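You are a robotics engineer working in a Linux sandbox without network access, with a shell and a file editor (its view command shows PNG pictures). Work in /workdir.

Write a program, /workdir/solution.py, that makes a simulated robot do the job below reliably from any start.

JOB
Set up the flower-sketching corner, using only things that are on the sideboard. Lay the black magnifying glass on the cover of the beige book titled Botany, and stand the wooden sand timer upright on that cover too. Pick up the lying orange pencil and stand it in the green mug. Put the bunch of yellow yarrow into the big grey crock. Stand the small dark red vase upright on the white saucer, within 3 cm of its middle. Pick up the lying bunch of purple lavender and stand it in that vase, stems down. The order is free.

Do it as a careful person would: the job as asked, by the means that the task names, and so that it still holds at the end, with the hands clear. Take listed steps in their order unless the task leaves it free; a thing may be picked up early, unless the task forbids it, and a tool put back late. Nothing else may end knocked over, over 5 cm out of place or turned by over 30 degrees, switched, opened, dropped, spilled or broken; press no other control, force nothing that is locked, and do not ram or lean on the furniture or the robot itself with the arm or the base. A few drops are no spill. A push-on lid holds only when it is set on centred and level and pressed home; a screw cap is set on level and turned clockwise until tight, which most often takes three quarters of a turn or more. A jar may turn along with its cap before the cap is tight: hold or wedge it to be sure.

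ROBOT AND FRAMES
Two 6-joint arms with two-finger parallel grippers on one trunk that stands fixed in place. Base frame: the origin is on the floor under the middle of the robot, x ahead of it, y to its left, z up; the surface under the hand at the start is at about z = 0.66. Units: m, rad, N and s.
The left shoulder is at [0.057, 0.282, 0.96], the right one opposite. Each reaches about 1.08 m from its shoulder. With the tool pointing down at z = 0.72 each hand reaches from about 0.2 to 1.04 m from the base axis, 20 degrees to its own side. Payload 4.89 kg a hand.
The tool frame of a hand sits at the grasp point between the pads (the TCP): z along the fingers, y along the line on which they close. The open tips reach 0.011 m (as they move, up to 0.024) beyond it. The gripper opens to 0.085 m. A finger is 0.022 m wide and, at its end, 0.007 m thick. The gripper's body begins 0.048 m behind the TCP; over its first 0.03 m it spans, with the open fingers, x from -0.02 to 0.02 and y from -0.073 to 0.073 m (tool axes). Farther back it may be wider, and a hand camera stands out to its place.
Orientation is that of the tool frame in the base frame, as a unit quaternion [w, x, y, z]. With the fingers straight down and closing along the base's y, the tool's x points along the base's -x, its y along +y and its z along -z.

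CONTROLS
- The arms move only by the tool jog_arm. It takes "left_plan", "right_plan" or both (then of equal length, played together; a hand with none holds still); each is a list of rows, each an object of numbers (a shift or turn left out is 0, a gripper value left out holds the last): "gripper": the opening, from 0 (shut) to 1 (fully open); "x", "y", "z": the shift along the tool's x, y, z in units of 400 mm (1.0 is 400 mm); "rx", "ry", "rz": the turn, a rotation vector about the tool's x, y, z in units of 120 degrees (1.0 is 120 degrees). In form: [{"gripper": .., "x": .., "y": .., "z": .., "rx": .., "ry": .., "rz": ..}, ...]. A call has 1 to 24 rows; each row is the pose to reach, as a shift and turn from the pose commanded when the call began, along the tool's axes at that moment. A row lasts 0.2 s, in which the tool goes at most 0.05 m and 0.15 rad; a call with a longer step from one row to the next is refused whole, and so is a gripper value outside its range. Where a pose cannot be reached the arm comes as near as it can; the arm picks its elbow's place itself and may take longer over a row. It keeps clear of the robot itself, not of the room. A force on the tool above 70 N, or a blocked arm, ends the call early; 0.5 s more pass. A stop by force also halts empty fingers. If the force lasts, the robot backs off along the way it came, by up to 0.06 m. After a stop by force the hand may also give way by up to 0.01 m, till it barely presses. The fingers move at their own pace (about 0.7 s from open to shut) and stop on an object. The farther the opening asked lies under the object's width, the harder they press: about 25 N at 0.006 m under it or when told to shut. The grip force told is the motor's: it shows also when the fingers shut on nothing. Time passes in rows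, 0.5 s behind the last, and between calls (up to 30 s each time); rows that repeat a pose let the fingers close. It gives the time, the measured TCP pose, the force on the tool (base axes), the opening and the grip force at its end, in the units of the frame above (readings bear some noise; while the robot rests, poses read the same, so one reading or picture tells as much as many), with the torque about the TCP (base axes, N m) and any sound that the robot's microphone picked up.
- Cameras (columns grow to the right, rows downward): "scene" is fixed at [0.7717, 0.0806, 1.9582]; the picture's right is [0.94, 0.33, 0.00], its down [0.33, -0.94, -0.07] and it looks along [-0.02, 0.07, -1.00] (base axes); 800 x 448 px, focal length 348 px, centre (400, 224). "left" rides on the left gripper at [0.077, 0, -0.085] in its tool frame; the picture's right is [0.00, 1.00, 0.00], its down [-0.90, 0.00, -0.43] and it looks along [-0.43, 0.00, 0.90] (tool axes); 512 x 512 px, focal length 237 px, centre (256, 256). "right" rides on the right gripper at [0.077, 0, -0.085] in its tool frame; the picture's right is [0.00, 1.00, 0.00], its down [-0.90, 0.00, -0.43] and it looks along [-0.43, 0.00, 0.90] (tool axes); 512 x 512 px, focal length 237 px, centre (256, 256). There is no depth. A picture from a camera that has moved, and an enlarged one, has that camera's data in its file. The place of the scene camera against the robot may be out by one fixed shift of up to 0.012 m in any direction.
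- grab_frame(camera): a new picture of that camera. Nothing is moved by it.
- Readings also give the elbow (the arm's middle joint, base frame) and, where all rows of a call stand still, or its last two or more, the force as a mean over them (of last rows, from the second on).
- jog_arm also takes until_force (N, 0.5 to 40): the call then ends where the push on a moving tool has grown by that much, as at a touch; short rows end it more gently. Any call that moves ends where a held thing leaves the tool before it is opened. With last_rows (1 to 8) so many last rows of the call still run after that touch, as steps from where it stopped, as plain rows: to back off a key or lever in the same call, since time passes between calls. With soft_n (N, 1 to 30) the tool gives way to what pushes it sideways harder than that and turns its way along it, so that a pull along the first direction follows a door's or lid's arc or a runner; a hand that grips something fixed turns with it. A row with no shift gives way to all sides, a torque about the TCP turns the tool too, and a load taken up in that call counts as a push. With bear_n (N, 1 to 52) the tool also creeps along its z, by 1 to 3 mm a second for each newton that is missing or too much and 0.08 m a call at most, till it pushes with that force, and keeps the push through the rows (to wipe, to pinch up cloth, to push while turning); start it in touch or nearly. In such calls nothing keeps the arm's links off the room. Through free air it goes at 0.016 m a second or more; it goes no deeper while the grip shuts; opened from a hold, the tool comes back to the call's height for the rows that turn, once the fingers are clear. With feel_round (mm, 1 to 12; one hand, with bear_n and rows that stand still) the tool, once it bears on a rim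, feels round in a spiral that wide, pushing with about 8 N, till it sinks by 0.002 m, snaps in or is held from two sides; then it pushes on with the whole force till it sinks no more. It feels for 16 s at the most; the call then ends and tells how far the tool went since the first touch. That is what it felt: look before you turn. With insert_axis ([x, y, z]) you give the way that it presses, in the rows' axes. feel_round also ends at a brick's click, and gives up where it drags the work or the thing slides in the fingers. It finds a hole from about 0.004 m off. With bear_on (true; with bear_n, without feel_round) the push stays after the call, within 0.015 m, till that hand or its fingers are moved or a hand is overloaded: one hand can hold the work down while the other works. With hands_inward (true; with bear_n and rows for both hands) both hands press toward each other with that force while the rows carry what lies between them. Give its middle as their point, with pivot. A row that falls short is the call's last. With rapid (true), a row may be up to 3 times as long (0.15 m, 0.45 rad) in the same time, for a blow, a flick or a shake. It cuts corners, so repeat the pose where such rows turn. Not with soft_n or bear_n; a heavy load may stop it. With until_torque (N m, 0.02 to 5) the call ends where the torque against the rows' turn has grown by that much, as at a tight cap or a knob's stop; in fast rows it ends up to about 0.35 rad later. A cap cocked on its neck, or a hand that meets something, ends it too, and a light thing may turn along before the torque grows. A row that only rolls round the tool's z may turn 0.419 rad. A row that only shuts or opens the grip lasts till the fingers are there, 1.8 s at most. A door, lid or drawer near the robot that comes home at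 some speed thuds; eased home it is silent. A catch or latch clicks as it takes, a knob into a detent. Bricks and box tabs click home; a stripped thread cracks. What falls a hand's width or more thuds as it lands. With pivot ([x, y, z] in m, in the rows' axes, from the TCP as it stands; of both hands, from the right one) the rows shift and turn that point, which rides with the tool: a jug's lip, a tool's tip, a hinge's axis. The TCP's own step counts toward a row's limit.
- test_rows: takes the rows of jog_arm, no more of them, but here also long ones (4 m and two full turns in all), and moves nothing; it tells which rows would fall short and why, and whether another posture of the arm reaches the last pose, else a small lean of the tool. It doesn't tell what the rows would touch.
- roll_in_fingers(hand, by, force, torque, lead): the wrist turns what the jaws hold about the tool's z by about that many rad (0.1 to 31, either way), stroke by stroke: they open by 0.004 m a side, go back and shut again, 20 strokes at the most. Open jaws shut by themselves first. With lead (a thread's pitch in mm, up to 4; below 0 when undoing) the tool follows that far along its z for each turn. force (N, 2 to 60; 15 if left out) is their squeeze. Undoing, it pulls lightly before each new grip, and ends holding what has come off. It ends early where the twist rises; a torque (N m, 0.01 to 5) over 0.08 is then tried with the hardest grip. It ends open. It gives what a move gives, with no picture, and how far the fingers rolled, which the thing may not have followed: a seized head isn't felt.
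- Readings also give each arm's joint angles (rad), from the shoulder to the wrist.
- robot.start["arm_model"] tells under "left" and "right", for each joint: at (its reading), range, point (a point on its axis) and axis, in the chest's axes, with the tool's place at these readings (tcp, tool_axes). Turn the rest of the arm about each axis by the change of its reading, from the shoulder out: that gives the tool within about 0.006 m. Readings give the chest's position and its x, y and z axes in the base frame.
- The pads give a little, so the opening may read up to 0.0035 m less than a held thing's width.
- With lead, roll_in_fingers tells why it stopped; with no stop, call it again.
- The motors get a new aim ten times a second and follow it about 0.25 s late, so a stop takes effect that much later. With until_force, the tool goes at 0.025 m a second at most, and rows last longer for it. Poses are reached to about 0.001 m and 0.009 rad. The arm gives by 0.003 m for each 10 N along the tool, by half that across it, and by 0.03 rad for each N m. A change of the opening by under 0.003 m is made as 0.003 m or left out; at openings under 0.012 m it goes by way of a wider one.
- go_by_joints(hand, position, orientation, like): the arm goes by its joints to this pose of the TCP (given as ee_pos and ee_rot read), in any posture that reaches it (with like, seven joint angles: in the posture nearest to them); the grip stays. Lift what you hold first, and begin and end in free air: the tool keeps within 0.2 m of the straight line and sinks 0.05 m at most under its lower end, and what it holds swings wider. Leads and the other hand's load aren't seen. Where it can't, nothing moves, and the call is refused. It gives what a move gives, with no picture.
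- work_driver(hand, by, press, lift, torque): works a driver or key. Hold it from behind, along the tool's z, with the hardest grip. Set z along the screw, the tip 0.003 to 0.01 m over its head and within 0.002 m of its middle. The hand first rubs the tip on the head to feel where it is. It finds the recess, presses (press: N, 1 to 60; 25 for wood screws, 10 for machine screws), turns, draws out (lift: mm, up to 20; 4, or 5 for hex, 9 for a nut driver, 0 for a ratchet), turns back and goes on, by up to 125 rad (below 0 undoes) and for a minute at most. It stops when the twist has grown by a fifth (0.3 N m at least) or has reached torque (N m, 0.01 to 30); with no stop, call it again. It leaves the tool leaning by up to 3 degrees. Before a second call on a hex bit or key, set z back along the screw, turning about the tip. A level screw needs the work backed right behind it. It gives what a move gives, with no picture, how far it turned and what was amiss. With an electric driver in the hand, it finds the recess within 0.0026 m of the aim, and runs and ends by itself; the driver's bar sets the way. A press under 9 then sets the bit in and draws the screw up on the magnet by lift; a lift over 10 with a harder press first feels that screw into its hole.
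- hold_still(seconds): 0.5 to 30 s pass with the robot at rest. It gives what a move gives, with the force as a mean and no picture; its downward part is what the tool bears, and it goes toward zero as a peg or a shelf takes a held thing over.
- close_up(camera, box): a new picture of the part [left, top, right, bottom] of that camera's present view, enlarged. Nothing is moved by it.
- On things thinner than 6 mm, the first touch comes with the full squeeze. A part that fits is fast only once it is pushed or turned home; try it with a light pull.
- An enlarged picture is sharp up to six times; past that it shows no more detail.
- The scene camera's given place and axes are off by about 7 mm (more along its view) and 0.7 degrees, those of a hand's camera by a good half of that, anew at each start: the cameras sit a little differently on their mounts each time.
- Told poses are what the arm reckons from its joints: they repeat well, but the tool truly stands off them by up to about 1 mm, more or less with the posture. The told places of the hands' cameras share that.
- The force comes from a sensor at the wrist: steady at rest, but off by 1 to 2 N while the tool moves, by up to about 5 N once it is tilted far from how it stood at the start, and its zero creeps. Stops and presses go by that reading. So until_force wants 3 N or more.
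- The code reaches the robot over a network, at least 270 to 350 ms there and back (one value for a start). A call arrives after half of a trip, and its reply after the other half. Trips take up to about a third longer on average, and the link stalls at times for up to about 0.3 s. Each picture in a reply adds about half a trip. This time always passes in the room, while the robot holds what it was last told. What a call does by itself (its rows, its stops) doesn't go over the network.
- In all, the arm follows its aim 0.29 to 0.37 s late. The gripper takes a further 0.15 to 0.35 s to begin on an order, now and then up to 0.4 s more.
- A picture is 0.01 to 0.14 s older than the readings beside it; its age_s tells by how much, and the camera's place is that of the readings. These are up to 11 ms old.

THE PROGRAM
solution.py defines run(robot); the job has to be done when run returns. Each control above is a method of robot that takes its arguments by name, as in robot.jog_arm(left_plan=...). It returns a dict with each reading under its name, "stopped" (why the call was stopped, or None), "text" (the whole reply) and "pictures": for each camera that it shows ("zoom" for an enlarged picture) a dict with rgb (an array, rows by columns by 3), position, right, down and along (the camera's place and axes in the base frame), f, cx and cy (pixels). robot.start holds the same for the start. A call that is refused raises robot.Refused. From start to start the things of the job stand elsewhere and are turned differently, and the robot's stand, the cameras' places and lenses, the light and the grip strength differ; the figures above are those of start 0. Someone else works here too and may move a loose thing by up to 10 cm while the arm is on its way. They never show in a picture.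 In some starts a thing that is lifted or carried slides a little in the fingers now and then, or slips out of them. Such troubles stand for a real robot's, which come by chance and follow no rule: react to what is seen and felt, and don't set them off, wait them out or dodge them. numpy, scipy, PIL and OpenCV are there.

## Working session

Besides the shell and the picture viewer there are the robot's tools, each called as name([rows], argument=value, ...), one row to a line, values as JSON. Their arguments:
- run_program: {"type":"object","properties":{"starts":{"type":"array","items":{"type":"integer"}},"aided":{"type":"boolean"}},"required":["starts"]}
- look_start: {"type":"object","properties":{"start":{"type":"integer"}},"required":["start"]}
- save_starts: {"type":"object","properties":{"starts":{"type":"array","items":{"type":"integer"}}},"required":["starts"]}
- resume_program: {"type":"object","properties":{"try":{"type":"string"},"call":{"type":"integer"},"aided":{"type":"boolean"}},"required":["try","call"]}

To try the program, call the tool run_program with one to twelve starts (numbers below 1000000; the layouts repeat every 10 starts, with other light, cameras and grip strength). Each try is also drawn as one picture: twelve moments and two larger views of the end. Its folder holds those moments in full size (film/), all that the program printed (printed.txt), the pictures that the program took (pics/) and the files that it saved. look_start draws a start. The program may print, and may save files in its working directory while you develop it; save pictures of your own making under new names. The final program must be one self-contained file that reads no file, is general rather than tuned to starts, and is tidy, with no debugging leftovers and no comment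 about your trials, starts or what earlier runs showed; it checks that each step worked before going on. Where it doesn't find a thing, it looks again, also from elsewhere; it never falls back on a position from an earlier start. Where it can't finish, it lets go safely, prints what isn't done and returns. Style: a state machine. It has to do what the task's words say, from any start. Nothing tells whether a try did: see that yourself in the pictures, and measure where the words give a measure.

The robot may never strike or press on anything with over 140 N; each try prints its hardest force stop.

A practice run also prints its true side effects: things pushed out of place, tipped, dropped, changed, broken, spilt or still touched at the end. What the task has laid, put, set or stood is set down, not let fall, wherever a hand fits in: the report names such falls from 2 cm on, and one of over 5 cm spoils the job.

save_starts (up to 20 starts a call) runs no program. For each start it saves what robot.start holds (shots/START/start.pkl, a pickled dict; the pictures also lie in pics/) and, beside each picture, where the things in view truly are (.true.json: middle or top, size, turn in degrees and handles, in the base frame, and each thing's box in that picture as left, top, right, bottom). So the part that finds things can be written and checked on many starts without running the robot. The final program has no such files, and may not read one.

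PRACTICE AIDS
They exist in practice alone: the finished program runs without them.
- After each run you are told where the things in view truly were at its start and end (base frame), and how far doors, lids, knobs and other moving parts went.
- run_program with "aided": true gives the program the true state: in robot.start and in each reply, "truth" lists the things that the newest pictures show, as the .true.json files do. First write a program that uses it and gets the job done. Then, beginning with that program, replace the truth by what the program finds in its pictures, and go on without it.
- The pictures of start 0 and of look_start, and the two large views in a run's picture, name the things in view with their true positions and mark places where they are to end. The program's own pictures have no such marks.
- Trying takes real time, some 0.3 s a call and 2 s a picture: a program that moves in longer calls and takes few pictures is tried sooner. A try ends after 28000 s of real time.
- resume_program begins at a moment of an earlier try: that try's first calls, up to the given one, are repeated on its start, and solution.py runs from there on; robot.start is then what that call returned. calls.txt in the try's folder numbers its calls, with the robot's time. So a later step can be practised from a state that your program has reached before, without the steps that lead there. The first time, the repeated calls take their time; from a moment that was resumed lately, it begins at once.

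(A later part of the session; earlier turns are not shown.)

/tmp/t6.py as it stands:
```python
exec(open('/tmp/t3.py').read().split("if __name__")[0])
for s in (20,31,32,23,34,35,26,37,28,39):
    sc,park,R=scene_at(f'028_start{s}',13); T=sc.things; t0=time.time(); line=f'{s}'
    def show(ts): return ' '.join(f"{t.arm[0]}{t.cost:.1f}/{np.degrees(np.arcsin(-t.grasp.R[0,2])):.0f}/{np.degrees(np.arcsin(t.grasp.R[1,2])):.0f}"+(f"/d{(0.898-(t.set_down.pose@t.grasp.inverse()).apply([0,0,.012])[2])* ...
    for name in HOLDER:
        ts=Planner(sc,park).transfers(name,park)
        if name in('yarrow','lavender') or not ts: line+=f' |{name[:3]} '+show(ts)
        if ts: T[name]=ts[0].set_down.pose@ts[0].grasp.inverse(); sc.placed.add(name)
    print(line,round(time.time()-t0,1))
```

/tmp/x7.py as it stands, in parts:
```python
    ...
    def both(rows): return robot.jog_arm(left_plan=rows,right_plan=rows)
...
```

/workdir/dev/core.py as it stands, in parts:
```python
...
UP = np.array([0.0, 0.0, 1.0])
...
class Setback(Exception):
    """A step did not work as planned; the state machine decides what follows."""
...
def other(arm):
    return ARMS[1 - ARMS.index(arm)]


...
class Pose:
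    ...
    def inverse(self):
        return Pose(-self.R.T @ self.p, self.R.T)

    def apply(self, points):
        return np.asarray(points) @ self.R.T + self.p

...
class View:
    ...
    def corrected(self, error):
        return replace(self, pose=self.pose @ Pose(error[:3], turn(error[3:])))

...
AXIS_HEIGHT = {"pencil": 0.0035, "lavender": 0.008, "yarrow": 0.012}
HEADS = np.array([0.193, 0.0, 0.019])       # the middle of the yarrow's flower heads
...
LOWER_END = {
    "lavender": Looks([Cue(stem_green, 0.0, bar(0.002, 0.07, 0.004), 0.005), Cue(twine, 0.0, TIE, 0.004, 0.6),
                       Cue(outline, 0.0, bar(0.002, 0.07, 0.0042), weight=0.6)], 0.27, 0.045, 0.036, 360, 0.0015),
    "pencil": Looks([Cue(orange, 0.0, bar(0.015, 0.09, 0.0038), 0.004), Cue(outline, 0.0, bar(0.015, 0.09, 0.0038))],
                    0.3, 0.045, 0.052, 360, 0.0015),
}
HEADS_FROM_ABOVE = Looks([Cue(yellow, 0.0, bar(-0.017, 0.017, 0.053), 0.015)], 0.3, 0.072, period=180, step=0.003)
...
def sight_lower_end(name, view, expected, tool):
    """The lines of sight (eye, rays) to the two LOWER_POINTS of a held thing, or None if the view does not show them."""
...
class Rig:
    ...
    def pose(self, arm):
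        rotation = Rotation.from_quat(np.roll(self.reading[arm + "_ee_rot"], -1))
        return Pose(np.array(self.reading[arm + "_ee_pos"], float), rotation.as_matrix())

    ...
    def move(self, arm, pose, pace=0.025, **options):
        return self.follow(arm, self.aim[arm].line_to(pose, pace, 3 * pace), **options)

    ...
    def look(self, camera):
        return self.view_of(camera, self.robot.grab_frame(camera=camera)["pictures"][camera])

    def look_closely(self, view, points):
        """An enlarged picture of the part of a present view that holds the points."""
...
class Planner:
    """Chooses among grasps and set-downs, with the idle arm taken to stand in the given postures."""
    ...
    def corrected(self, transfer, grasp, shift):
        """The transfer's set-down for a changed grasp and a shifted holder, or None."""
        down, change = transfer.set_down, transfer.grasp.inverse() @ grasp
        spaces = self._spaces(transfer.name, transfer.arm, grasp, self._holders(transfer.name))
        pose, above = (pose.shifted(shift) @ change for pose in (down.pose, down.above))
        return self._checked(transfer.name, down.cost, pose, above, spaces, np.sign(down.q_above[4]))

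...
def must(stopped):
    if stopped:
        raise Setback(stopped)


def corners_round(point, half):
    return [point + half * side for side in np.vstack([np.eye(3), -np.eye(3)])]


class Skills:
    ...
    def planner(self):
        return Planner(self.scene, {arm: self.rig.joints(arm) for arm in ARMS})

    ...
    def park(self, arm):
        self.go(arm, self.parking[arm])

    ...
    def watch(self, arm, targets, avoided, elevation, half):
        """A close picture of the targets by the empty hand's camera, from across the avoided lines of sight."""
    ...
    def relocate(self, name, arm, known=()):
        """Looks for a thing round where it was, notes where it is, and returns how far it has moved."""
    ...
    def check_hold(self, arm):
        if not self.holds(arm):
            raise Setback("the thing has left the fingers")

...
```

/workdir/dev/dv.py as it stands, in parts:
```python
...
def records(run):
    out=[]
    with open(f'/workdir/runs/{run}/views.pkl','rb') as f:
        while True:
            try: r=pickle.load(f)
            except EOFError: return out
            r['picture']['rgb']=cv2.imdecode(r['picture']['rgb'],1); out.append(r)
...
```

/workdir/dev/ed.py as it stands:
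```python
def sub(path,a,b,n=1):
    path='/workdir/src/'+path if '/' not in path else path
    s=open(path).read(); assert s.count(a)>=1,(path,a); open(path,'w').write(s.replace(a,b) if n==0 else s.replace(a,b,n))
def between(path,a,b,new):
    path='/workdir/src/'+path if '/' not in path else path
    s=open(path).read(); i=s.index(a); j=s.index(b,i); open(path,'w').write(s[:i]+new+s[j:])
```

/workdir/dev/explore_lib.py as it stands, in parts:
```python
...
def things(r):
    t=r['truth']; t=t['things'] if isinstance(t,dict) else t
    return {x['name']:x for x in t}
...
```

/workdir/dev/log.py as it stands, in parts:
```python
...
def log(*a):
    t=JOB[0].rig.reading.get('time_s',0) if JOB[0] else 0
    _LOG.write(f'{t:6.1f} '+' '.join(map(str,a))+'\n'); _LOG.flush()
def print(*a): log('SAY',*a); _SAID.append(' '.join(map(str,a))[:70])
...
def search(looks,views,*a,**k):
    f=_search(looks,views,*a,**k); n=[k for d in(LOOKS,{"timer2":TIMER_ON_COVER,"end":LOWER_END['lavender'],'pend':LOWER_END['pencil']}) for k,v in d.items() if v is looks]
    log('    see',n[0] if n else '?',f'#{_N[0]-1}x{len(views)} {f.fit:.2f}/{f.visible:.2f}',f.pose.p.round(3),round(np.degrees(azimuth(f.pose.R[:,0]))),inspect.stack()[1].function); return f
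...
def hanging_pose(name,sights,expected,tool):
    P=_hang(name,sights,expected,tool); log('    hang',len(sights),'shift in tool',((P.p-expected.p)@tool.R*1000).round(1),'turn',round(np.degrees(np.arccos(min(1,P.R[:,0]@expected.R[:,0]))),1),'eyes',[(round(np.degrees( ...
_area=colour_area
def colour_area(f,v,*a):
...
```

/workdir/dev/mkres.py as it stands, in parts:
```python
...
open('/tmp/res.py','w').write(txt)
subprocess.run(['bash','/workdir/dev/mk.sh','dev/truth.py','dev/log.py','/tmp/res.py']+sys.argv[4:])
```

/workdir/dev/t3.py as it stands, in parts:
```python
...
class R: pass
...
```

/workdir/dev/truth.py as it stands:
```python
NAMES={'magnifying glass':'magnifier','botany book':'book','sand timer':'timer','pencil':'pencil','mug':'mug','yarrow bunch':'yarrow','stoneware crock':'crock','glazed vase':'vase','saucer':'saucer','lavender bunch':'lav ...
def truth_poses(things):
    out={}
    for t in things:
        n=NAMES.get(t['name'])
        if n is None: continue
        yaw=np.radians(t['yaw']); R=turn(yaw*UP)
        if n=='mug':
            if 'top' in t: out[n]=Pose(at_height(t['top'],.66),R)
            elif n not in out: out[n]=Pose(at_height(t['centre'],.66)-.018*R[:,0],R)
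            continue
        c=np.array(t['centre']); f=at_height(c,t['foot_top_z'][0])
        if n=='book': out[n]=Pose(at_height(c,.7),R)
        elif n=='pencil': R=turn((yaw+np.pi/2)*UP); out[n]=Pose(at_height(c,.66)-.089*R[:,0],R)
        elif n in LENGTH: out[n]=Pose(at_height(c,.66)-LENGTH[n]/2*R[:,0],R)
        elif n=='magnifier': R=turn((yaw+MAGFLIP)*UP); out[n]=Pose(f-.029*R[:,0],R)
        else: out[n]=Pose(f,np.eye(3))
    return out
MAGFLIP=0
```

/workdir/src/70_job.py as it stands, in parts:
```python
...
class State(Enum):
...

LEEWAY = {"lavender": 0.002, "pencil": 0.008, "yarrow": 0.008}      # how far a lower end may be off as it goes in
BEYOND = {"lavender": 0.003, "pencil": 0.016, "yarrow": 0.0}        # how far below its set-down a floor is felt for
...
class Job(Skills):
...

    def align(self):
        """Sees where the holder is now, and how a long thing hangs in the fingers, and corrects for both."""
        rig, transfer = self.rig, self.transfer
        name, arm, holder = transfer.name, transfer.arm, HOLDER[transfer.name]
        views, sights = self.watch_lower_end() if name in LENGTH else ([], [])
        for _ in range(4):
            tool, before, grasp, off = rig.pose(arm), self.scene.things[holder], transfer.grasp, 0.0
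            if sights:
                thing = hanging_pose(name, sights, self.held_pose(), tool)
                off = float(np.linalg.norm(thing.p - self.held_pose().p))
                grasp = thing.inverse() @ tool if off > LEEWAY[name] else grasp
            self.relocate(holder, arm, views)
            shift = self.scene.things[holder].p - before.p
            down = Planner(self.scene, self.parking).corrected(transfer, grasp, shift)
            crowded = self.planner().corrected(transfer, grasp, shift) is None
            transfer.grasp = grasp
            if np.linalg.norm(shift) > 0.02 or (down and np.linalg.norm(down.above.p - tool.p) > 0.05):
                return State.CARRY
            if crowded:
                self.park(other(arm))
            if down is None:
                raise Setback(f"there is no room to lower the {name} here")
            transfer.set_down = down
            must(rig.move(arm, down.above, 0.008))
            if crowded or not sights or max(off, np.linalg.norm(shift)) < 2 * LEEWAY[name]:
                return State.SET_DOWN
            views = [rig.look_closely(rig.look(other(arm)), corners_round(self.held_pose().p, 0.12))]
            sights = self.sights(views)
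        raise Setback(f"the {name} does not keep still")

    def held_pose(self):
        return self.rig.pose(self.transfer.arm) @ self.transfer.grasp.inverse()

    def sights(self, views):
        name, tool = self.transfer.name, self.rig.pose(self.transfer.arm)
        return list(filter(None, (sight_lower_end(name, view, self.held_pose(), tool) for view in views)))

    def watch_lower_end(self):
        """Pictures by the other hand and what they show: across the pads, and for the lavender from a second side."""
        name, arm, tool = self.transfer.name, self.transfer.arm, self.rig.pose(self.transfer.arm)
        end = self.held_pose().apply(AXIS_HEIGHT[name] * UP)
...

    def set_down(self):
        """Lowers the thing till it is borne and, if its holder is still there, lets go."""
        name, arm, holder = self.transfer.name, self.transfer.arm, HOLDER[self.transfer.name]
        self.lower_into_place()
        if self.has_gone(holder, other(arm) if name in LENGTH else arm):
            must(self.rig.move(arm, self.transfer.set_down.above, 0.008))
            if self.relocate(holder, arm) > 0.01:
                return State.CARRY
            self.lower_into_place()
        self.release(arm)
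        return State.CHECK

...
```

```bash
cd /workdir; python3 - <<'E'
exec(open('dev/ed.py').read())
between('70_job.py','    def align(self):','    def set_down(self):','''    def align(self):
        """Sees where the holder is now, and how a long thing hangs in the fingers, and corrects for both."""
        rig, transfer = self.rig, self.transfer
        name, arm, holder = transfer.name, transfer.arm, HOLDER[transfer.name]
        views = self.watch_lower_end() if name in LOWER_END else self.look_at_held() if name == "yarrow" else []
        for _ in range(4):
            tool, before, thing = rig.pose(arm), self.scene.things[holder], self.as_seen(views)
            off = float(np.linalg.norm(thing.p - self.held_pose().p)) if thing else 0.0
            grasp = thing.inverse() @ tool if thing and off > LEEWAY[name] else transfer.grasp
            self.relocate(holder, arm, views)
            shift = self.scene.things[holder].p - before.p
            down = Planner(self.scene, self.parking).corrected(transfer, grasp, shift)
            crowded = self.planner().corrected(transfer, grasp, shift) is None
            transfer.grasp = grasp
            if np.linalg.norm(shift) > 0.02 or (down and np.linalg.norm(down.above.p - tool.p) > 0.05):
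                return State.CARRY
            if crowded:
                self.park(other(arm))
            if down is None:
                raise Setback(f"there is no room to lower the {name} here")
            transfer.set_down = down
            must(rig.move(arm, down.above, 0.008))
            if crowded or not thing or max(off, np.linalg.norm(shift)) < 2 * LEEWAY[name]:
                return State.SET_DOWN
            views = self.look_at_held()
        raise Setback(f"the {name} does not keep still")

    def held_pose(self):
        return self.rig.pose(self.transfer.arm) @ self.transfer.grasp.inverse()

    def look_at_held(self):
        """A close picture of the yarrow from above, or of another long thing's lower end by the other hand."""
        camera, half = ("scene", 0.25) if self.transfer.name == "yarrow" else (other(self.transfer.arm), 0.12)
        return [self.rig.look_closely(self.rig.look(camera), corners_round(self.held_pose().p, half))]

    def sights(self, views):
        name, tool = self.transfer.name, self.rig.pose(self.transfer.arm)
        return list(filter(None, (sight_lower_end(name, view, self.held_pose(), tool) for view in views)))

    def as_seen(self, views):
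        """The held thing's pose as the views show it, or None."""
        name, tool = self.transfer.name, self.rig.pose(self.transfer.arm)
        if name == "yarrow":
            return pose_by_heads(views[0], self.held_pose(), tool)
        sights = self.sights(views)
        return hanging_pose(name, sights, self.held_pose(), tool) if sights else None

    def watch_lower_end(self):
        """Pictures by the other hand: across the pads, and for the lavender from a second side."""
        name, arm, tool = self.transfer.name, self.transfer.arm, self.rig.pose(self.transfer.arm)
        end = self.held_pose().apply(AXIS_HEIGHT[name] * UP)
        needed = 2 if name == "lavender" else 1
        first = tool.R[:, 1 if name == "lavender" else 2]
        views, seen = [], 0
        for _ in range(2 * needed):
            avoided = [view.pose.p - end for view in views] or [first]
            new = self.watch(other(arm), [end + 0.04 * UP, end - 0.03 * UP], avoided, 0.55, 0.12)
            views, seen = views + new, seen + len(self.sights(new))
            if seen >= needed or not new:
                break
        if name == "lavender" and seen < needed:
            raise Setback("the other hand cannot see the lavender's stems")
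        self.check_hold(arm)
        return views

''')
sub('70_job.py','"pencil": 0.008, "yarrow": 0.008}','"pencil": 0.008, "yarrow": 0.003}')
sub('dev/log.py','''"end":LOWER_END['lavender'],''','''"heads":HEADS_FROM_ABOVE,"end":LOWER_END['lavender'],''')
sub('dev/log.py','''_area=colour_area''','''_pbh=pose_by_heads
def pose_by_heads(view,expected,tool):
    P=_pbh(view,expected,tool); y=TRUTH.get('yarrow bunch')
    log('    heads',P and ((P.apply(HEADS)-expected.apply(HEADS))@expected.R*1000).round(),'tilt',round(np.degrees(np.arccos(expected.R[2,2]))),P and round(np.degrees(np.arccos(P.R[2,2]))),y and y['tilt']); return P
_area=colour_area''')
E
cat > /tmp/x9.py <<'E'

HOLDER={"yarrow":"crock"}
E
bash dev/mk.sh dev/truth.py dev/log.py /tmp/x9.py; python3 /tmp/t6.py
```

```text
20 |yar l3.8/40/0/d60l0.10 r4.1/40/0/d60l0.10 |lav l2.5/10/0 l3.0/20/0 2.7
31 |yar l3.6/40/0/d60l0.10 r3.9/40/0/d60l0.10 |lav l3.3/10/0 r3.6/10/0 2.0
32 |yar l4.0/40/0/d60l0.10 r4.1/40/0/d60l0.10 |lav l1.8/10/0 l1.8/20/0 2.4
23 |yar l3.7/40/0/d60l0.10 r3.9/40/0/d60l0.10 |lav r2.7/20/0 r2.9/10/0 2.4
34 |yar l3.6/40/0/d60l0.10 r4.0/40/0/d60l0.10 |lav l1.8/20/0 r2.4/20/0 2.5
35 |yar l4.3/30/0/d45l0.10 r4.4/30/0/d45l0.10 |lav l2.1/10/0 l2.2/20/0 3.3
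26 |yar l3.6/40/0/d60l0.10 r4.0/40/0/d60l0.10 |lav r2.3/20/0 l2.4/20/0 2.2
37 |yar l3.7/40/0/d60l0.10 r3.9/40/0/d60l0.10 |lav r2.7/20/0 r2.8/10/0 2.2
28 |yar l3.6/40/0/d60l0.10 r4.0/40/0/d60l0.10 |lav r8.3/-0/3 r8.9/-0/5 1.7
39 |yar l3.6/40/0/d60l0.10 r3.9/40/0/d60l0.10 |lav r2.7/20/0 r2.8/10/0 2.2
```

run_program(starts=[100,101,102,103,104,105,106,107,108,109,110,112], aided=true)

```text
start 100: the program ran to its end; ended at 141 s after 65 calls; force stops 0; side effects: none; picture: runs/078_start100/film.png
truly, at the start (base frame, m): magnifying glass middle [0.772, 0.004, 0.664], turned 54.0 degrees; botany book middle [0.773, -0.237, 0.696], turned -36.0 degrees; sand timer middle [0.727, 0.198, 0.7], turned 89.0 degrees; pencil middle [0.276, 0.162, 0.664], turned 45.0 degrees; yarrow bunch middle [0.435, 0.211, 0.678], turned -49.0 degrees; stoneware crock middle [0.969, -0.066, 0.779], turned 126.0 degrees; glazed vase middle [0.616, 0.067, 0.715], turned 80.0 degrees; saucer middle [0.489, -0.094, 0.669], turned -133.0 degrees; lavender bunch middle [0.525, 0.402, 0.671], turned 161.0 degrees
truly, at the end (base frame, m): magnifying glass middle [0.772, 0.004, 0.664], turned 54.0 degrees; botany book middle [0.773, -0.237, 0.696], turned -36.0 degrees; sand timer middle [0.727, 0.198, 0.7], turned 89.0 degrees; pencil middle [0.276, 0.162, 0.664], turned 45.0 degrees; yarrow bunch middle [0.981, -0.074, 0.757], turned 61.0 degrees; stoneware crock middle [0.969, -0.066, 0.779], turned 126.0 degrees; glazed vase middle [0.616, 0.067, 0.715], turned 80.0 degrees; saucer middle [0.489, -0.094, 0.669], turned -133.0 degrees; lavender bunch middle [0.525, 0.402, 0.671], turned 161.0 degrees
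align: there is no room to lower the yarrow here

start 101: the program ran to its end; ended at 141 s after 61 calls; force stops 0; side effects: none; picture: runs/078_start101/film.png
truly, at the start (base frame, m): magnifying glass middle [0.595, -0.245, 0.664], turned 53.0 degrees; botany book middle [0.773, -0.308, 0.696], turned -36.0 degrees; sand timer middle [0.749, 0.071, 0.7], turned 141.0 degrees; pencil middle [0.276, 0.091, 0.664], turned 45.0 degrees; mug top [0.484, 0.394, 0.667], turned -175.0 degrees; yarrow bunch middle [0.435, 0.14, 0.678], turned -49.0 degrees; stoneware crock middle [0.902, -0.113, 0.779], turned -45.0 degrees; glazed vase middle [0.791, 0.004, 0.715], turned -107.0 degrees; saucer middle [0.504, -0.127, 0.669], turned 92.0 degrees; lavender bunch middle [0.6, 0.255, 0.671], turned 138.0 degrees; red vase top [0.791, 0.004, 0.665], turned -107.0 degrees
truly, at the end (base frame, m): magnifying glass middle [0.595, -0.245, 0.664], turned 53.0 degrees; botany book middle [0.773, -0.308, 0.696], turned -36.0 degrees; sand timer middle [0.749, 0.071, 0.7], turned 141.0 degrees; pencil middle [0.276, 0.091, 0.664], turned 45.0 degrees; mug top [0.484, 0.394, 0.667], turned -175.0 degrees; yarrow bunch middle [0.904, -0.12, 0.756], turned 34.0 degrees; stoneware crock middle [0.902, -0.113, 0.779], turned -45.0 degrees; glazed vase middle [0.791, 0.004, 0.715], turned -107.0 degrees; saucer middle [0.504, -0.127, 0.669], turned 92.0 degrees; lavender bunch middle [0.6, 0.255, 0.671], turned 138.0 degrees; red vase top [0.791, 0.004, 0.665], turned -107.0 degrees

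start 102: the program ran to its end; ended at 179 s after 78 calls; force stops 0; side effects: none; picture: runs/078_start102/film.png
truly, at the start (base frame, m): magnifying glass middle [0.609, -0.114, 0.664], turned 29.0 degrees; botany book middle [0.809, -0.272, 0.696], turned -36.0 degrees; sand timer middle [0.742, 0.152, 0.7], turned -59.0 degrees; pencil middle [0.312, 0.127, 0.664], turned 45.0 degrees; mug top [0.604, 0.356, 0.667], turned 152.0 degrees; yarrow bunch middle [0.471, 0.176, 0.678], turned -49.0 degrees; stoneware crock middle [0.989, -0.078, 0.779], turned 47.0 degrees; glazed vase middle [0.7, 0.021, 0.715], turned 92.0 degrees; saucer middle [0.545, -0.01, 0.669], turned -45.0 degrees; lavender bunch middle [0.582, 0.224, 0.671], turned -45.0 degrees; mug middle [0.588, 0.365, 0.707], turned 152.0 degrees
truly, at the end (base frame, m): magnifying glass middle [0.609, -0.114, 0.664], turned 29.0 degrees; botany book middle [0.809, -0.272, 0.696], turned -36.0 degrees; sand timer middle [0.742, 0.152, 0.7], turned -59.0 degrees; pencil middle [0.312, 0.127, 0.664], turned 45.0 degrees; yarrow bunch middle [0.987, -0.084, 0.756], turned 4.0 degrees; stoneware crock middle [0.989, -0.078, 0.779], turned 47.0 degrees; glazed vase middle [0.7, 0.021, 0.715], turned 92.0 degrees; saucer middle [0.545, -0.01, 0.669], turned -45.0 degrees; lavender bunch middle [0.582, 0.224, 0.671], turned -45.0 degrees
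truly, parts that move: middle sideboard door turns from 0 (shut) to 100 (open) degrees: 0 at the start, 0 to 0 on the way, 0 at the end
grasp: the yarrow has been moved

start 103: the program ran to its end; ended at 150 s after 65 calls; force stops 0; side effects: none; picture: runs/078_start103/film.png
truly, at the start (base frame, m): magnifying glass middle [0.676, -0.168, 0.664], turned -132.0 degrees; botany book middle [0.809, -0.343, 0.696], turned -36.0 degrees; sand timer middle [0.652, -0.032, 0.7], turned -114.0 degrees; pencil middle [0.312, 0.056, 0.664], turned 45.0 degrees; mug top [0.452, 0.363, 0.667], turned 151.0 degrees; yarrow bunch middle [0.471, 0.105, 0.678], turned -49.0 degrees; stoneware crock middle [0.938, -0.148, 0.779], turned -45.0 degrees; glazed vase middle [0.779, 0.105, 0.715], turned 58.0 degrees; saucer middle [0.503, -0.156, 0.669], turned -63.0 degrees; lavender bunch middle [0.624, 0.198, 0.671], turned 127.0 degrees; red vase top [0.779, 0.105, 0.665], turned 58.0 degrees
truly, at the end (base frame, m): magnifying glass middle [0.676, -0.168, 0.664], turned -132.0 degrees; botany book middle [0.809, -0.343, 0.696], turned -36.0 degrees; sand timer middle [0.652, -0.032, 0.7], turned -114.0 degrees; pencil middle [0.312, 0.056, 0.664], turned 45.0 degrees; mug top [0.452, 0.363, 0.667], turned 151.0 degrees; yarrow bunch middle [0.963, -0.151, 0.76], turned -101.0 degrees; stoneware crock middle [0.938, -0.148, 0.779], turned -45.0 degrees; glazed vase middle [0.779, 0.105, 0.715], turned 58.0 degrees; saucer middle [0.503, -0.156, 0.669], turned -63.0 degrees; lavender bunch middle [0.624, 0.198, 0.671], turned 127.0 degrees
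truly, parts that move: middle sideboard door turns from 0 (shut) to 100 (open) degrees: 0 at the start, 0 to 0 on the way, 0 at the end

start 104: the program ran to its end; ended at 132 s after 61 calls; force stops 0; side effects: none; picture: runs/078_start104/film.png
truly, at the start (base frame, m): magnifying glass middle [0.525, -0.178, 0.664], turned 170.0 degrees; botany book middle [0.738, -0.272, 0.696], turned -36.0 degrees; sand timer middle [0.791, 0.07, 0.7], turned 2.0 degrees; pencil middle [0.241, 0.127, 0.664], turned 45.0 degrees; mug top [0.476, 0.414, 0.667], turned -138.0 degrees; yarrow bunch middle [0.4, 0.176, 0.678], turned -49.0 degrees; stoneware crock middle [0.867, -0.077, 0.779], turned -45.0 degrees; glazed vase middle [0.636, 0.108, 0.715], turned 106.0 degrees; saucer middle [0.541, 0.005, 0.669], turned -64.0 degrees; lavender bunch middle [0.518, 0.228, 0.671], turned -52.0 degrees; red vase top [0.636, 0.108, 0.665], turned 106.0 degrees
truly, at the end (base frame, m): magnifying glass middle [0.525, -0.178, 0.664], turned 170.0 degrees; botany book middle [0.738, -0.272, 0.696], turned -36.0 degrees; sand timer middle [0.791, 0.07, 0.7], turned 2.0 degrees; pencil middle [0.241, 0.127, 0.664], turned 45.0 degrees; mug top [0.476, 0.414, 0.667], turned -138.0 degrees; yarrow bunch middle [0.87, -0.086, 0.756], turned 33.0 degrees; stoneware crock middle [0.867, -0.077, 0.779], turned -45.0 degrees; glazed vase middle [0.636, 0.108, 0.715], turned 106.0 degrees; saucer middle [0.541, 0.005, 0.669], turned -64.0 degrees; lavender bunch middle [0.518, 0.228, 0.671], turned -52.0 degrees; red vase top [0.636, 0.108, 0.665], turned 106.0 degrees

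start 105: the program ran to its end; ended at 146 s after 65 calls; force stops 0; side effects: none; picture: runs/078_start105/film.png
truly, at the start (base frame, m): magnifying glass middle [0.42, -0.177, 0.664], turned -146.0 degrees; botany book middle [0.479, -0.415, 0.696], turned -81.0 degrees; sand timer middle [0.699, -0.134, 0.7], turned -176.0 degrees; pencil middle [0.41, 0.219, 0.664], turned 0.0 degrees; mug top [0.768, 0.438, 0.667], turned 170.0 degrees; yarrow bunch middle [0.557, 0.142, 0.678], turned -94.0 degrees; stoneware crock middle [0.708, -0.368, 0.779], turned -90.0 degrees; glazed vase middle [0.597, -0.21, 0.715], turned 13.0 degrees; saucer middle [0.575, -0.063, 0.669], turned 164.0 degrees; lavender bunch middle [0.764, 0.052, 0.671], turned 115.0 degrees; red vase top [0.597, -0.21, 0.665], turned 13.0 degrees
truly, at the end (base frame, m): magnifying glass middle [0.42, -0.177, 0.664], turned -146.0 degrees; botany book middle [0.479, -0.415, 0.696], turned -81.0 degrees; sand timer middle [0.699, -0.134, 0.7], turned -176.0 degrees; pencil middle [0.41, 0.219, 0.664], turned 0.0 degrees; yarrow bunch middle [0.716, -0.356, 0.746], turned 113.0 degrees; stoneware crock middle [0.708, -0.368, 0.779], turned -90.0 degrees; glazed vase middle [0.597, -0.21, 0.715], turned 13.0 degrees; saucer middle [0.575, -0.063, 0.669], turned 164.0 degrees; lavender bunch middle [0.764, 0.052, 0.671], turned 115.0 degrees; red vase top [0.597, -0.21, 0.665], turned 13.0 degrees
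truly, parts that move: middle sideboard door turns from 0 (shut) to 100 (open) degrees: 0 at the start, 0 to 0 on the way, 0 at the end

start 106: the program ran to its end; ended at 141 s after 63 calls; force stops 0; side effects: none; picture: runs/078_start106/film.png
truly, at the start (base frame, m): magnifying glass middle [0.467, -0.169, 0.664], turned 126.0 degrees; botany book middle [0.738, -0.272, 0.696], turned -36.0 degrees; sand timer middle [0.68, 0.204, 0.7], turned 46.0 degrees; pencil middle [0.241, 0.127, 0.664], turned 45.0 degrees; mug top [0.36, 0.435, 0.667], turned 14.0 degrees; yarrow bunch middle [0.4, 0.176, 0.678], turned -49.0 degrees; stoneware crock middle [0.867, -0.077, 0.779], turned -45.0 degrees; glazed vase middle [0.733, 0.033, 0.715], turned -32.0 degrees; saucer middle [0.525, -0.052, 0.669], turned -142.0 degrees; lavender bunch middle [0.535, 0.198, 0.671], turned 139.0 degrees; red vase top [0.733, 0.033, 0.665], turned -32.0 degrees
truly, at the end (base frame, m): magnifying glass middle [0.467, -0.169, 0.664], turned 126.0 degrees; botany book middle [0.738, -0.272, 0.696], turned -36.0 degrees; sand timer middle [0.68, 0.204, 0.7], turned 46.0 degrees; pencil middle [0.241, 0.127, 0.664], turned 45.0 degrees; yarrow bunch middle [0.888, -0.067, 0.759], turned -67.0 degrees; stoneware crock middle [0.867, -0.077, 0.779], turned -45.0 degrees; glazed vase middle [0.733, 0.033, 0.715], turned -32.0 degrees; saucer middle [0.525, -0.052, 0.669], turned -142.0 degrees; lavender bunch middle [0.535, 0.198, 0.671], turned 139.0 degrees; red vase top [0.733, 0.033, 0.665], turned -32.0 degrees

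start 107: the program ran to its end; ended at 152 s after 65 calls; force stops 0; side effects: none; picture: runs/078_start107/film.png
truly, at the start (base frame, m): magnifying glass middle [0.691, -0.131, 0.664], turned 42.0 degrees; botany book middle [0.809, -0.343, 0.696], turned -36.0 degrees; sand timer middle [0.569, -0.001, 0.7], turned 66.0 degrees; pencil middle [0.312, 0.056, 0.664], turned 45.0 degrees; mug top [0.429, 0.415, 0.667], turned -77.0 degrees; yarrow bunch middle [0.471, 0.105, 0.678], turned -49.0 degrees; stoneware crock middle [0.938, -0.148, 0.779], turned -45.0 degrees; glazed vase middle [0.747, 0.082, 0.715], turned -53.0 degrees; saucer middle [0.45, -0.109, 0.669], turned -65.0 degrees; lavender bunch middle [0.609, 0.2, 0.671], turned 125.0 degrees; red vase top [0.747, 0.082, 0.665], turned -53.0 degrees
truly, at the end (base frame, m): magnifying glass middle [0.691, -0.131, 0.664], turned 42.0 degrees; botany book middle [0.809, -0.343, 0.696], turned -36.0 degrees; sand timer middle [0.569, -0.001, 0.7], turned 66.0 degrees; pencil middle [0.312, 0.056, 0.664], turned 45.0 degrees; mug top [0.429, 0.415, 0.667], turned -77.0 degrees; yarrow bunch middle [0.94, -0.161, 0.758], turned 14.0 degrees; stoneware crock middle [0.938, -0.147, 0.779], turned -44.0 degrees; glazed vase middle [0.747, 0.082, 0.715], turned -53.0 degrees; saucer middle [0.45, -0.109, 0.669], turned -65.0 degrees; lavender bunch middle [0.609, 0.2, 0.671], turned 125.0 degrees

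start 108: the program ran to its end; ended at 147 s after 65 calls; force stops 0; side effects: none; picture: runs/078_start108/film.png
truly, at the start (base frame, m): magnifying glass middle [0.691, -0.126, 0.664], turned 154.0 degrees; botany book middle [0.809, -0.272, 0.696], turned -36.0 degrees; sand timer middle [0.879, 0.053, 0.7], turned 141.0 degrees; pencil middle [0.312, 0.127, 0.664], turned 45.0 degrees; mug top [0.443, 0.47, 0.667], turned 152.0 degrees; yarrow bunch middle [0.471, 0.176, 0.678], turned -49.0 degrees; stoneware crock middle [0.938, -0.077, 0.779], turned -45.0 degrees; glazed vase middle [0.788, 0.003, 0.715], turned 177.0 degrees; saucer middle [0.561, -0.022, 0.669], turned 129.0 degrees; lavender bunch middle [0.702, 0.225, 0.671], turned -25.0 degrees
truly, at the end (base frame, m): magnifying glass middle [0.691, -0.126, 0.664], turned 154.0 degrees; botany book middle [0.809, -0.272, 0.696], turned -36.0 degrees; sand timer middle [0.879, 0.053, 0.7], turned 141.0 degrees; pencil middle [0.312, 0.127, 0.664], turned 45.0 degrees; mug top [0.443, 0.47, 0.667], turned 152.0 degrees; yarrow bunch middle [0.933, -0.082, 0.757], turned -16.0 degrees; stoneware crock middle [0.938, -0.077, 0.779], turned -45.0 degrees; glazed vase middle [0.788, 0.003, 0.715], turned 177.0 degrees; saucer middle [0.561, -0.022, 0.669], turned 129.0 degrees; lavender bunch middle [0.702, 0.225, 0.671], turned -25.0 degrees
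truly, parts that move: middle sideboard door turns from 0 (shut) to 100 (open) degrees: 0 at the start, 0 to 0 on the way, 0 at the end

start 109: the program ran to its end; ended at 138 s after 61 calls; force stops 0; side effects: none; picture: runs/078_start109/film.png
truly, at the start (base frame, m): magnifying glass middle [0.431, -0.107, 0.664], turned 144.0 degrees; botany book middle [0.773, -0.308, 0.696], turned -36.0 degrees; sand timer middle [0.704, 0.071, 0.7], turned 149.0 degrees; pencil middle [0.276, 0.091, 0.664], turned 45.0 degrees; mug top [0.39, 0.442, 0.667], turned 39.0 degrees; yarrow bunch middle [0.435, 0.14, 0.678], turned -49.0 degrees; stoneware crock middle [0.902, -0.113, 0.779], turned -45.0 degrees; glazed vase middle [0.775, -0.01, 0.715], turned -84.0 degrees; saucer middle [0.552, -0.066, 0.669], turned -48.0 degrees; lavender bunch middle [0.616, 0.25, 0.671], turned -76.0 degrees; red vase top [0.775, -0.01, 0.665], turned -84.0 degrees
truly, at the end (base frame, m): magnifying glass middle [0.431, -0.107, 0.664], turned 144.0 degrees; botany book middle [0.773, -0.308, 0.696], turned -36.0 degrees; sand timer middle [0.704, 0.071, 0.7], turned 149.0 degrees; pencil middle [0.276, 0.091, 0.664], turned 45.0 degrees; mug top [0.39, 0.442, 0.667], turned 39.0 degrees; yarrow bunch middle [0.926, -0.102, 0.76], turned -67.0 degrees; stoneware crock middle [0.902, -0.113, 0.779], turned -45.0 degrees; glazed vase middle [0.775, -0.01, 0.715], turned -84.0 degrees; saucer middle [0.552, -0.066, 0.669], turned -48.0 degrees; lavender bunch middle [0.616, 0.25, 0.671], turned -76.0 degrees; red vase top [0.775, -0.01, 0.665], turned -84.0 degrees

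start 110: the program ran to its end; ended at 144 s after 62 calls; force stops 0; side effects: none; picture: runs/078_start110/film.png
truly, at the start (base frame, m): magnifying glass middle [0.772, 0.005, 0.664], turned 54.0 degrees; botany book middle [0.773, -0.237, 0.696], turned -36.0 degrees; sand timer middle [0.727, 0.198, 0.7], turned 89.0 degrees; pencil middle [0.276, 0.162, 0.664], turned 45.0 degrees; yarrow bunch middle [0.435, 0.211, 0.678], turned -49.0 degrees; stoneware crock middle [0.969, -0.065, 0.779], turned 126.0 degrees; glazed vase middle [0.616, 0.067, 0.715], turned 80.0 degrees; saucer middle [0.489, -0.094, 0.669], turned -133.0 degrees; lavender bunch middle [0.525, 0.402, 0.671], turned 161.0 degrees
truly, at the end (base frame, m): magnifying glass middle [0.772, 0.005, 0.664], turned 54.0 degrees; botany book middle [0.773, -0.237, 0.696], turned -36.0 degrees; sand timer middle [0.727, 0.198, 0.7], turned 89.0 degrees; pencil middle [0.276, 0.162, 0.664], turned 45.0 degrees; yarrow bunch middle [0.966, -0.065, 0.756], turned 31.0 degrees; stoneware crock middle [0.969, -0.065, 0.779], turned 126.0 degrees; glazed vase middle [0.616, 0.067, 0.715], turned 80.0 degrees; saucer middle [0.489, -0.094, 0.669], turned -133.0 degrees; lavender bunch middle [0.525, 0.402, 0.671], turned 161.0 degrees
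truly, parts that move: middle sideboard door turns from 0 (shut) to 100 (open) degrees: 0 at the start, 0 to 0 on the way, 0 at the end

start 112: the program ran to its end; ended at 138 s after 61 calls; force stops 0; side effects: none; picture: runs/078_start112/film.png
truly, at the start (base frame, m): magnifying glass middle [0.609, -0.114, 0.664], turned 29.0 degrees; botany book middle [0.809, -0.272, 0.696], turned -36.0 degrees; sand timer middle [0.742, 0.152, 0.7], turned -59.0 degrees; pencil middle [0.312, 0.127, 0.664], turned 45.0 degrees; mug top [0.604, 0.356, 0.667], turned 152.0 degrees; yarrow bunch middle [0.471, 0.176, 0.678], turned -49.0 degrees; stoneware crock middle [0.989, -0.078, 0.779], turned 47.0 degrees; glazed vase middle [0.7, 0.021, 0.715], turned 92.0 degrees; saucer middle [0.545, -0.01, 0.669], turned -45.0 degrees; lavender bunch middle [0.582, 0.224, 0.671], turned -45.0 degrees
truly, at the end (base frame, m): magnifying glass middle [0.609, -0.114, 0.664], turned 29.0 degrees; botany book middle [0.809, -0.272, 0.696], turned -36.0 degrees; sand timer middle [0.742, 0.152, 0.7], turned -59.0 degrees; pencil middle [0.312, 0.127, 0.664], turned 45.0 degrees; mug top [0.604, 0.356, 0.667], turned 152.0 degrees; yarrow bunch middle [0.987, -0.087, 0.759], turned 29.0 degrees; stoneware crock middle [0.989, -0.078, 0.779], turned 47.0 degrees; glazed vase middle [0.7, 0.021, 0.715], turned 92.0 degrees; saucer middle [0.545, -0.01, 0.669], turned -45.0 degrees; lavender bunch middle [0.582, 0.224, 0.671], turned -45.0 degrees
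```

```bash
cd /workdir; for d in runs/078_*; do echo "${d: -3} $(grep -E 'plan yarrow|    heads|see heads|squeeze_gently|released|ODD' $d/log.txt | sed -E 's/^ *[0-9.]+ +//; s/cpu.*//; s/pose_by_heads//; s/down .*//;s/\[\[.*//' | cut -c1-70 | tr '\n' '|')"; done; sed -n '/CARRY/,$p' runs/078_start107/log.txt | cut -c1-170; grep -i -E "touch|brush|knock|lean" runs/078_start107/*.txt | head
```

```text
100 plan yarrow left flip 1.0 cost 3.7 lean 40 side -1.0 |ODD 31 jog_arm ['stopped in row 6 (left hand): the force on the tool c|squeeze_gently 9.4>12.9/10.5|see heads #17x1 0.78/1.00 [ 0.909 -0.04   1.118] 151 |heads [-0. -8. -1.] tilt 96 95 96|see heads #19x1 0.77/1.00 [ 0.936 -0.058  1.122] 165 |heads [0. 0. 2.] tilt 84 85 86|ODD 55 jog_arm ['heard: thu']|released # 25 [1.5 1.3 0.2] |plan yarrow left flip 1.0 cost 3.7 lean 40 side -1.0 |
101 plan yarrow left flip 1.0 cost 3.6 lean 40 side -1.0 |ODD 31 jog_arm ['stopped in row 6 (left hand): the force on the tool c|squeeze_gently 10.0>12.8/10.2|see heads #17x1 0.70/1.00 [ 0.877 -0.108  1.122] 150 |heads [-0. -5. -3.] tilt 84 83 83|released # 23 [ 1.1 -0.8  0.6] |plan yarrow left flip 1.0 cost 3.6 lean 39 side -1.0 |
102 plan yarrow right flip 1.0 cost 4.1 lean 40 side -1.0 |plan yarrow left flip 1.0 cost 4.1 lean 40 side -1.0 |ODD 47 jog_arm ['stopped in row 6 (left hand): the force on the tool c|squeeze_gently 9.9>13.3/8.5|see heads #23x1 0.56/1.00 [ 0.96  -0.078  1.123] 165 |heads [-0. -6.  3.] tilt 84 85 85|released # 30 [0.1 0.8 0.4] |plan yarrow left flip 1.0 cost 4.1 lean 41 side -1.0 |
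103 plan yarrow left flip 1.0 cost 3.7 lean 40 side -1.0 |ODD 31 jog_arm ['stopped in row 6 (left hand): the force on the tool c|squeeze_gently 9.9>12.8/12.1|see heads #17x1 0.51/1.00 [ 0.909 -0.142  1.125] 150 |heads [-0. -8.  1.] tilt 84 85 85|released # 24 [-1.8 -1.6  0.9] |plan yarrow left flip 1.0 cost 3.7 lean 41 side -1.0 |
104 plan yarrow left flip 1.0 cost 3.6 lean 40 side -1.0 |ODD 31 jog_arm ['stopped in row 5 (left hand): the force on the tool c|squeeze_gently 10.1>13.3/9.9|see heads #17x1 0.74/1.00 [ 0.839 -0.068  1.12 ] 150 |heads [ 0. -5.  4.] tilt 84 86 85|released # 23 [-0.1  0.2 -3.2] |plan yarrow left flip 1.0 cost 3.6 lean 42 side -1.0 |
105 plan yarrow left flip 1.0 cost 4.4 lean 30 side -1.0 |ODD 31 jog_arm ['stopped in row 5 (left hand): the force on the tool c|squeeze_gently 9.7>13.3/8.0|see heads #17x1 0.49/1.00 [ 0.693 -0.339  1.123] 105 |heads [ 0. -7.  5.] tilt 84 87 85|released # 21 [-1.4 -1.3  0.1] |plan yarrow left flip 1.0 cost 4.4 lean 32 side -1.0 |
106 plan yarrow left flip 1.0 cost 3.7 lean 40 side -1.0 |ODD 31 jog_arm ['stopped in row 6 (left hand): the force on the tool c|squeeze_gently 9.1>13.2/7.0|see heads #17x1 0.72/1.00 [ 0.841 -0.065  1.123] 150 |heads [ 0. -1.  2.] tilt 84 85 85|released # 23 [-1.4 -2.1  0.6] |plan yarrow left flip 1.0 cost 3.7 lean 40 side -1.0 |
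107 plan yarrow left flip 1.0 cost 3.7 lean 40 side -1.0 |ODD 33 jog_arm ['stopped in row 7 (left hand): the force on the tool c|squeeze_gently 10.1>12.7/9.9|see heads #17x1 0.60/1.00 [ 0.908 -0.128  1.124] 150 |heads [ 0. -2.  5.] tilt 84 87 85|released # 23 [ 2.6 -2.9  0.9] |plan yarrow left flip 1.0 cost 3.7 lean 40 side -1.0 |
108 plan yarrow left flip 1.0 cost 3.7 lean 40 side -1.0 |ODD 32 jog_arm ['stopped in row 7 (left hand): the force on the tool c|squeeze_gently 9.7>13.2/7.2|see heads #17x1 0.43/1.00 [ 0.905 -0.067  1.122] 150 |heads [-0. -9.  6.] tilt 84 87 85|see heads #19x1 0.38/1.00 [ 0.917 -0.064  1.122] 150 |heads [-0. -1. -2.] tilt 84 83 82|released # 25 [ 1.  -0.5  0.4] |plan yarrow left flip 1.0 cost 3.7 lean 43 side -1.0 |
109 plan yarrow left flip 1.0 cost 3.6 lean 40 side -1.0 |ODD 32 jog_arm ['stopped in row 6 (left hand): the force on the tool c|squeeze_gently 9.2>13.3/8.2|see heads #17x1 0.69/1.00 [ 0.876 -0.102  1.122] 150 |heads [ 0. -3.  2.] tilt 84 85 85|released # 23 [ 0.3 -0.6 -1.4] |plan yarrow left flip 1.0 cost 3.6 lean 40 side -1.0 |
110 plan yarrow left flip 1.0 cost 3.8 lean 40 side -1.0 |ODD 31 jog_arm ['stopped in row 7 (left hand): the force on the tool c|squeeze_gently 9.7>13.2/9.1|see heads #17x1 0.46/1.00 [ 0.939 -0.067  1.123] 165 |heads [-0. -8.  2.] tilt 84 85 85|released # 23 [-1.2 -1.7  1.9] |plan yarrow left flip 1.0 cost 3.8 lean 41 side -1.0 |
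112 plan yarrow left flip 1.0 cost 4.0 lean 40 side -1.0 |ODD 31 jog_arm ['stopped in row 7 (left hand): the force on the tool c|squeeze_gently 9.2>13.2/7.8|see heads #17x1 0.61/1.00 [ 0.962 -0.069  1.122] 165 |heads [0. 1. 4.] tilt 84 86 85|released # 23 [-1.7 -0.4  0.2] |plan yarrow left flip 1.0 cost 4.0 lean 40 side -1.0 |
 107.2 CARRY yarrow call 39
 116.9     holds (True, 0.0127, 10.1)
 116.9   end carry ([0.905, -0.127, 1.035], -42.0, 85) cpu 0.1
 116.9 ALIGN yarrow call 42
 116.9     see heads #17x1 0.60/1.00 [ 0.908 -0.128  1.124] 150 pose_by_heads
 116.9     heads [ 0. -2.  5.] tilt 84 87 85
 116.9     see crock #17x1 0.33/0.56 [ 0.932 -0.147  0.66 ] 0 find_near
 119.5   end align ([0.901, -0.128, 1.035], -42.0, 85) cpu 0.2
 119.5 SET_DOWN yarrow call 45
 127.2     lower (np.float64(0.0021), array([ 1.8, -0.4, -0.8]), 0.0127, 9.6)
 127.2     see crock #18x1 0.21/0.08 [ 0.942 -0.164  0.66 ] 0 match_in_place
 127.2     see crock #20x1 0.49/0.63 [ 0.934 -0.147  0.66 ] 0 match_in_place
 132.6     grip l 97.7: 84.8/0.0
 132.6     released # 23 [ 2.6 -2.9  0.9] [[0.939, -0.162, 0.758, 53]]
 136.0   end set_down ([0.94, -0.161, 0.758], 14.0, 53) cpu 0.4
 136.0 CHECK yarrow call 55
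 136.0     area yellow scene #26 18.7
 136.0   end check ([0.94, -0.161, 0.758], 14.0, 53) cpu 0.1
 136.0 CHOOSE yarrow call 58
 136.0   plan yarrow left flip 1.0 cost 3.7 lean 40 side -1.0 down [ 0.8914 -0.1228  0.9072] cpu 0.0
 136.0 REVIEW yarrow call 58
 149.6     area yellow scene #28 18.7
 152.2   end review ([0.94, -0.161, 0.758], 14.0, 53) cpu 0.3
runs/078_start107/log.txt:  47.4   plan yarrow left flip 1.0 cost 3.7 lean 40 side -1.0 down [ 0.8962 -0.1233  0.9071] cpu 0.5
runs/078_start107/log.txt: 136.0   plan yarrow left flip 1.0 cost 3.7 lean 40 side -1.0 down [ 0.8914 -0.1228  0.9072] cpu 0.0
```

```bash
cd /workdir; python3 - <<'E'
exec(open('/workdir/dev/dv.py').read())
for d in sorted(glob.glob('/workdir/runs/078_*')):
    run=d.split('/')[-1]; R=records(run)
    a=[r for r in R if r['state']=='approach'][0]; b=[r for r in R if r['state']=='set_down'][-1]; t=np.array(a['truth']['stoneware crock']['centre'])
    print(run[-3:],((a['things']['crock'][0]-t)[:2]*1000).round(),((b['things']['crock'][0]-t)[:2]*1000).round(), [l.split()[3:5] for l in open(d+'/log.txt') if 'see crock' in l and 'find_near' in l])
E
```

```text
100 [-1. -1.] [-7. -1.] [['#17x1', '0.58/0.81'], ['#19x1', '0.54/0.73']]
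101 [-0. -1.] [-1. -0.] [['#17x1', '0.50/0.60']]
102 [ 3. -1.] [ 2. -1.] [['#23x1', '0.35/0.71'], ['#24x1', '0.51/0.97']]
103 [ 2. -1.] [-1. -1.] [['#17x1', '0.36/0.68'], ['#18x1', '0.47/0.95']]
104 [1. 1.] [0. 2.] [['#17x1', '0.54/0.58']]
105 [ 3. -1.] [3. 1.] [['#17x1', '0.40/0.71']]
106 [-0. -1.] [-3.  0.] [['#17x1', '0.53/0.66']]
107 [-2.  1.] [-6.  1.] [['#17x1', '0.33/0.56']]
108 [-1. -1.] [-1. -1.] [['#17x1', '0.52/0.45'], ['#19x1', '0.54/0.45']]
109 [1. 1.] [-1. -1.] [['#17x1', '0.50/0.59']]
110 [ 2. -0.] [ 1. -0.] [['#17x1', '0.39/0.74']]
112 [ 3. -0.] [-0. -1.] [['#17x1', '0.37/0.65']]
```

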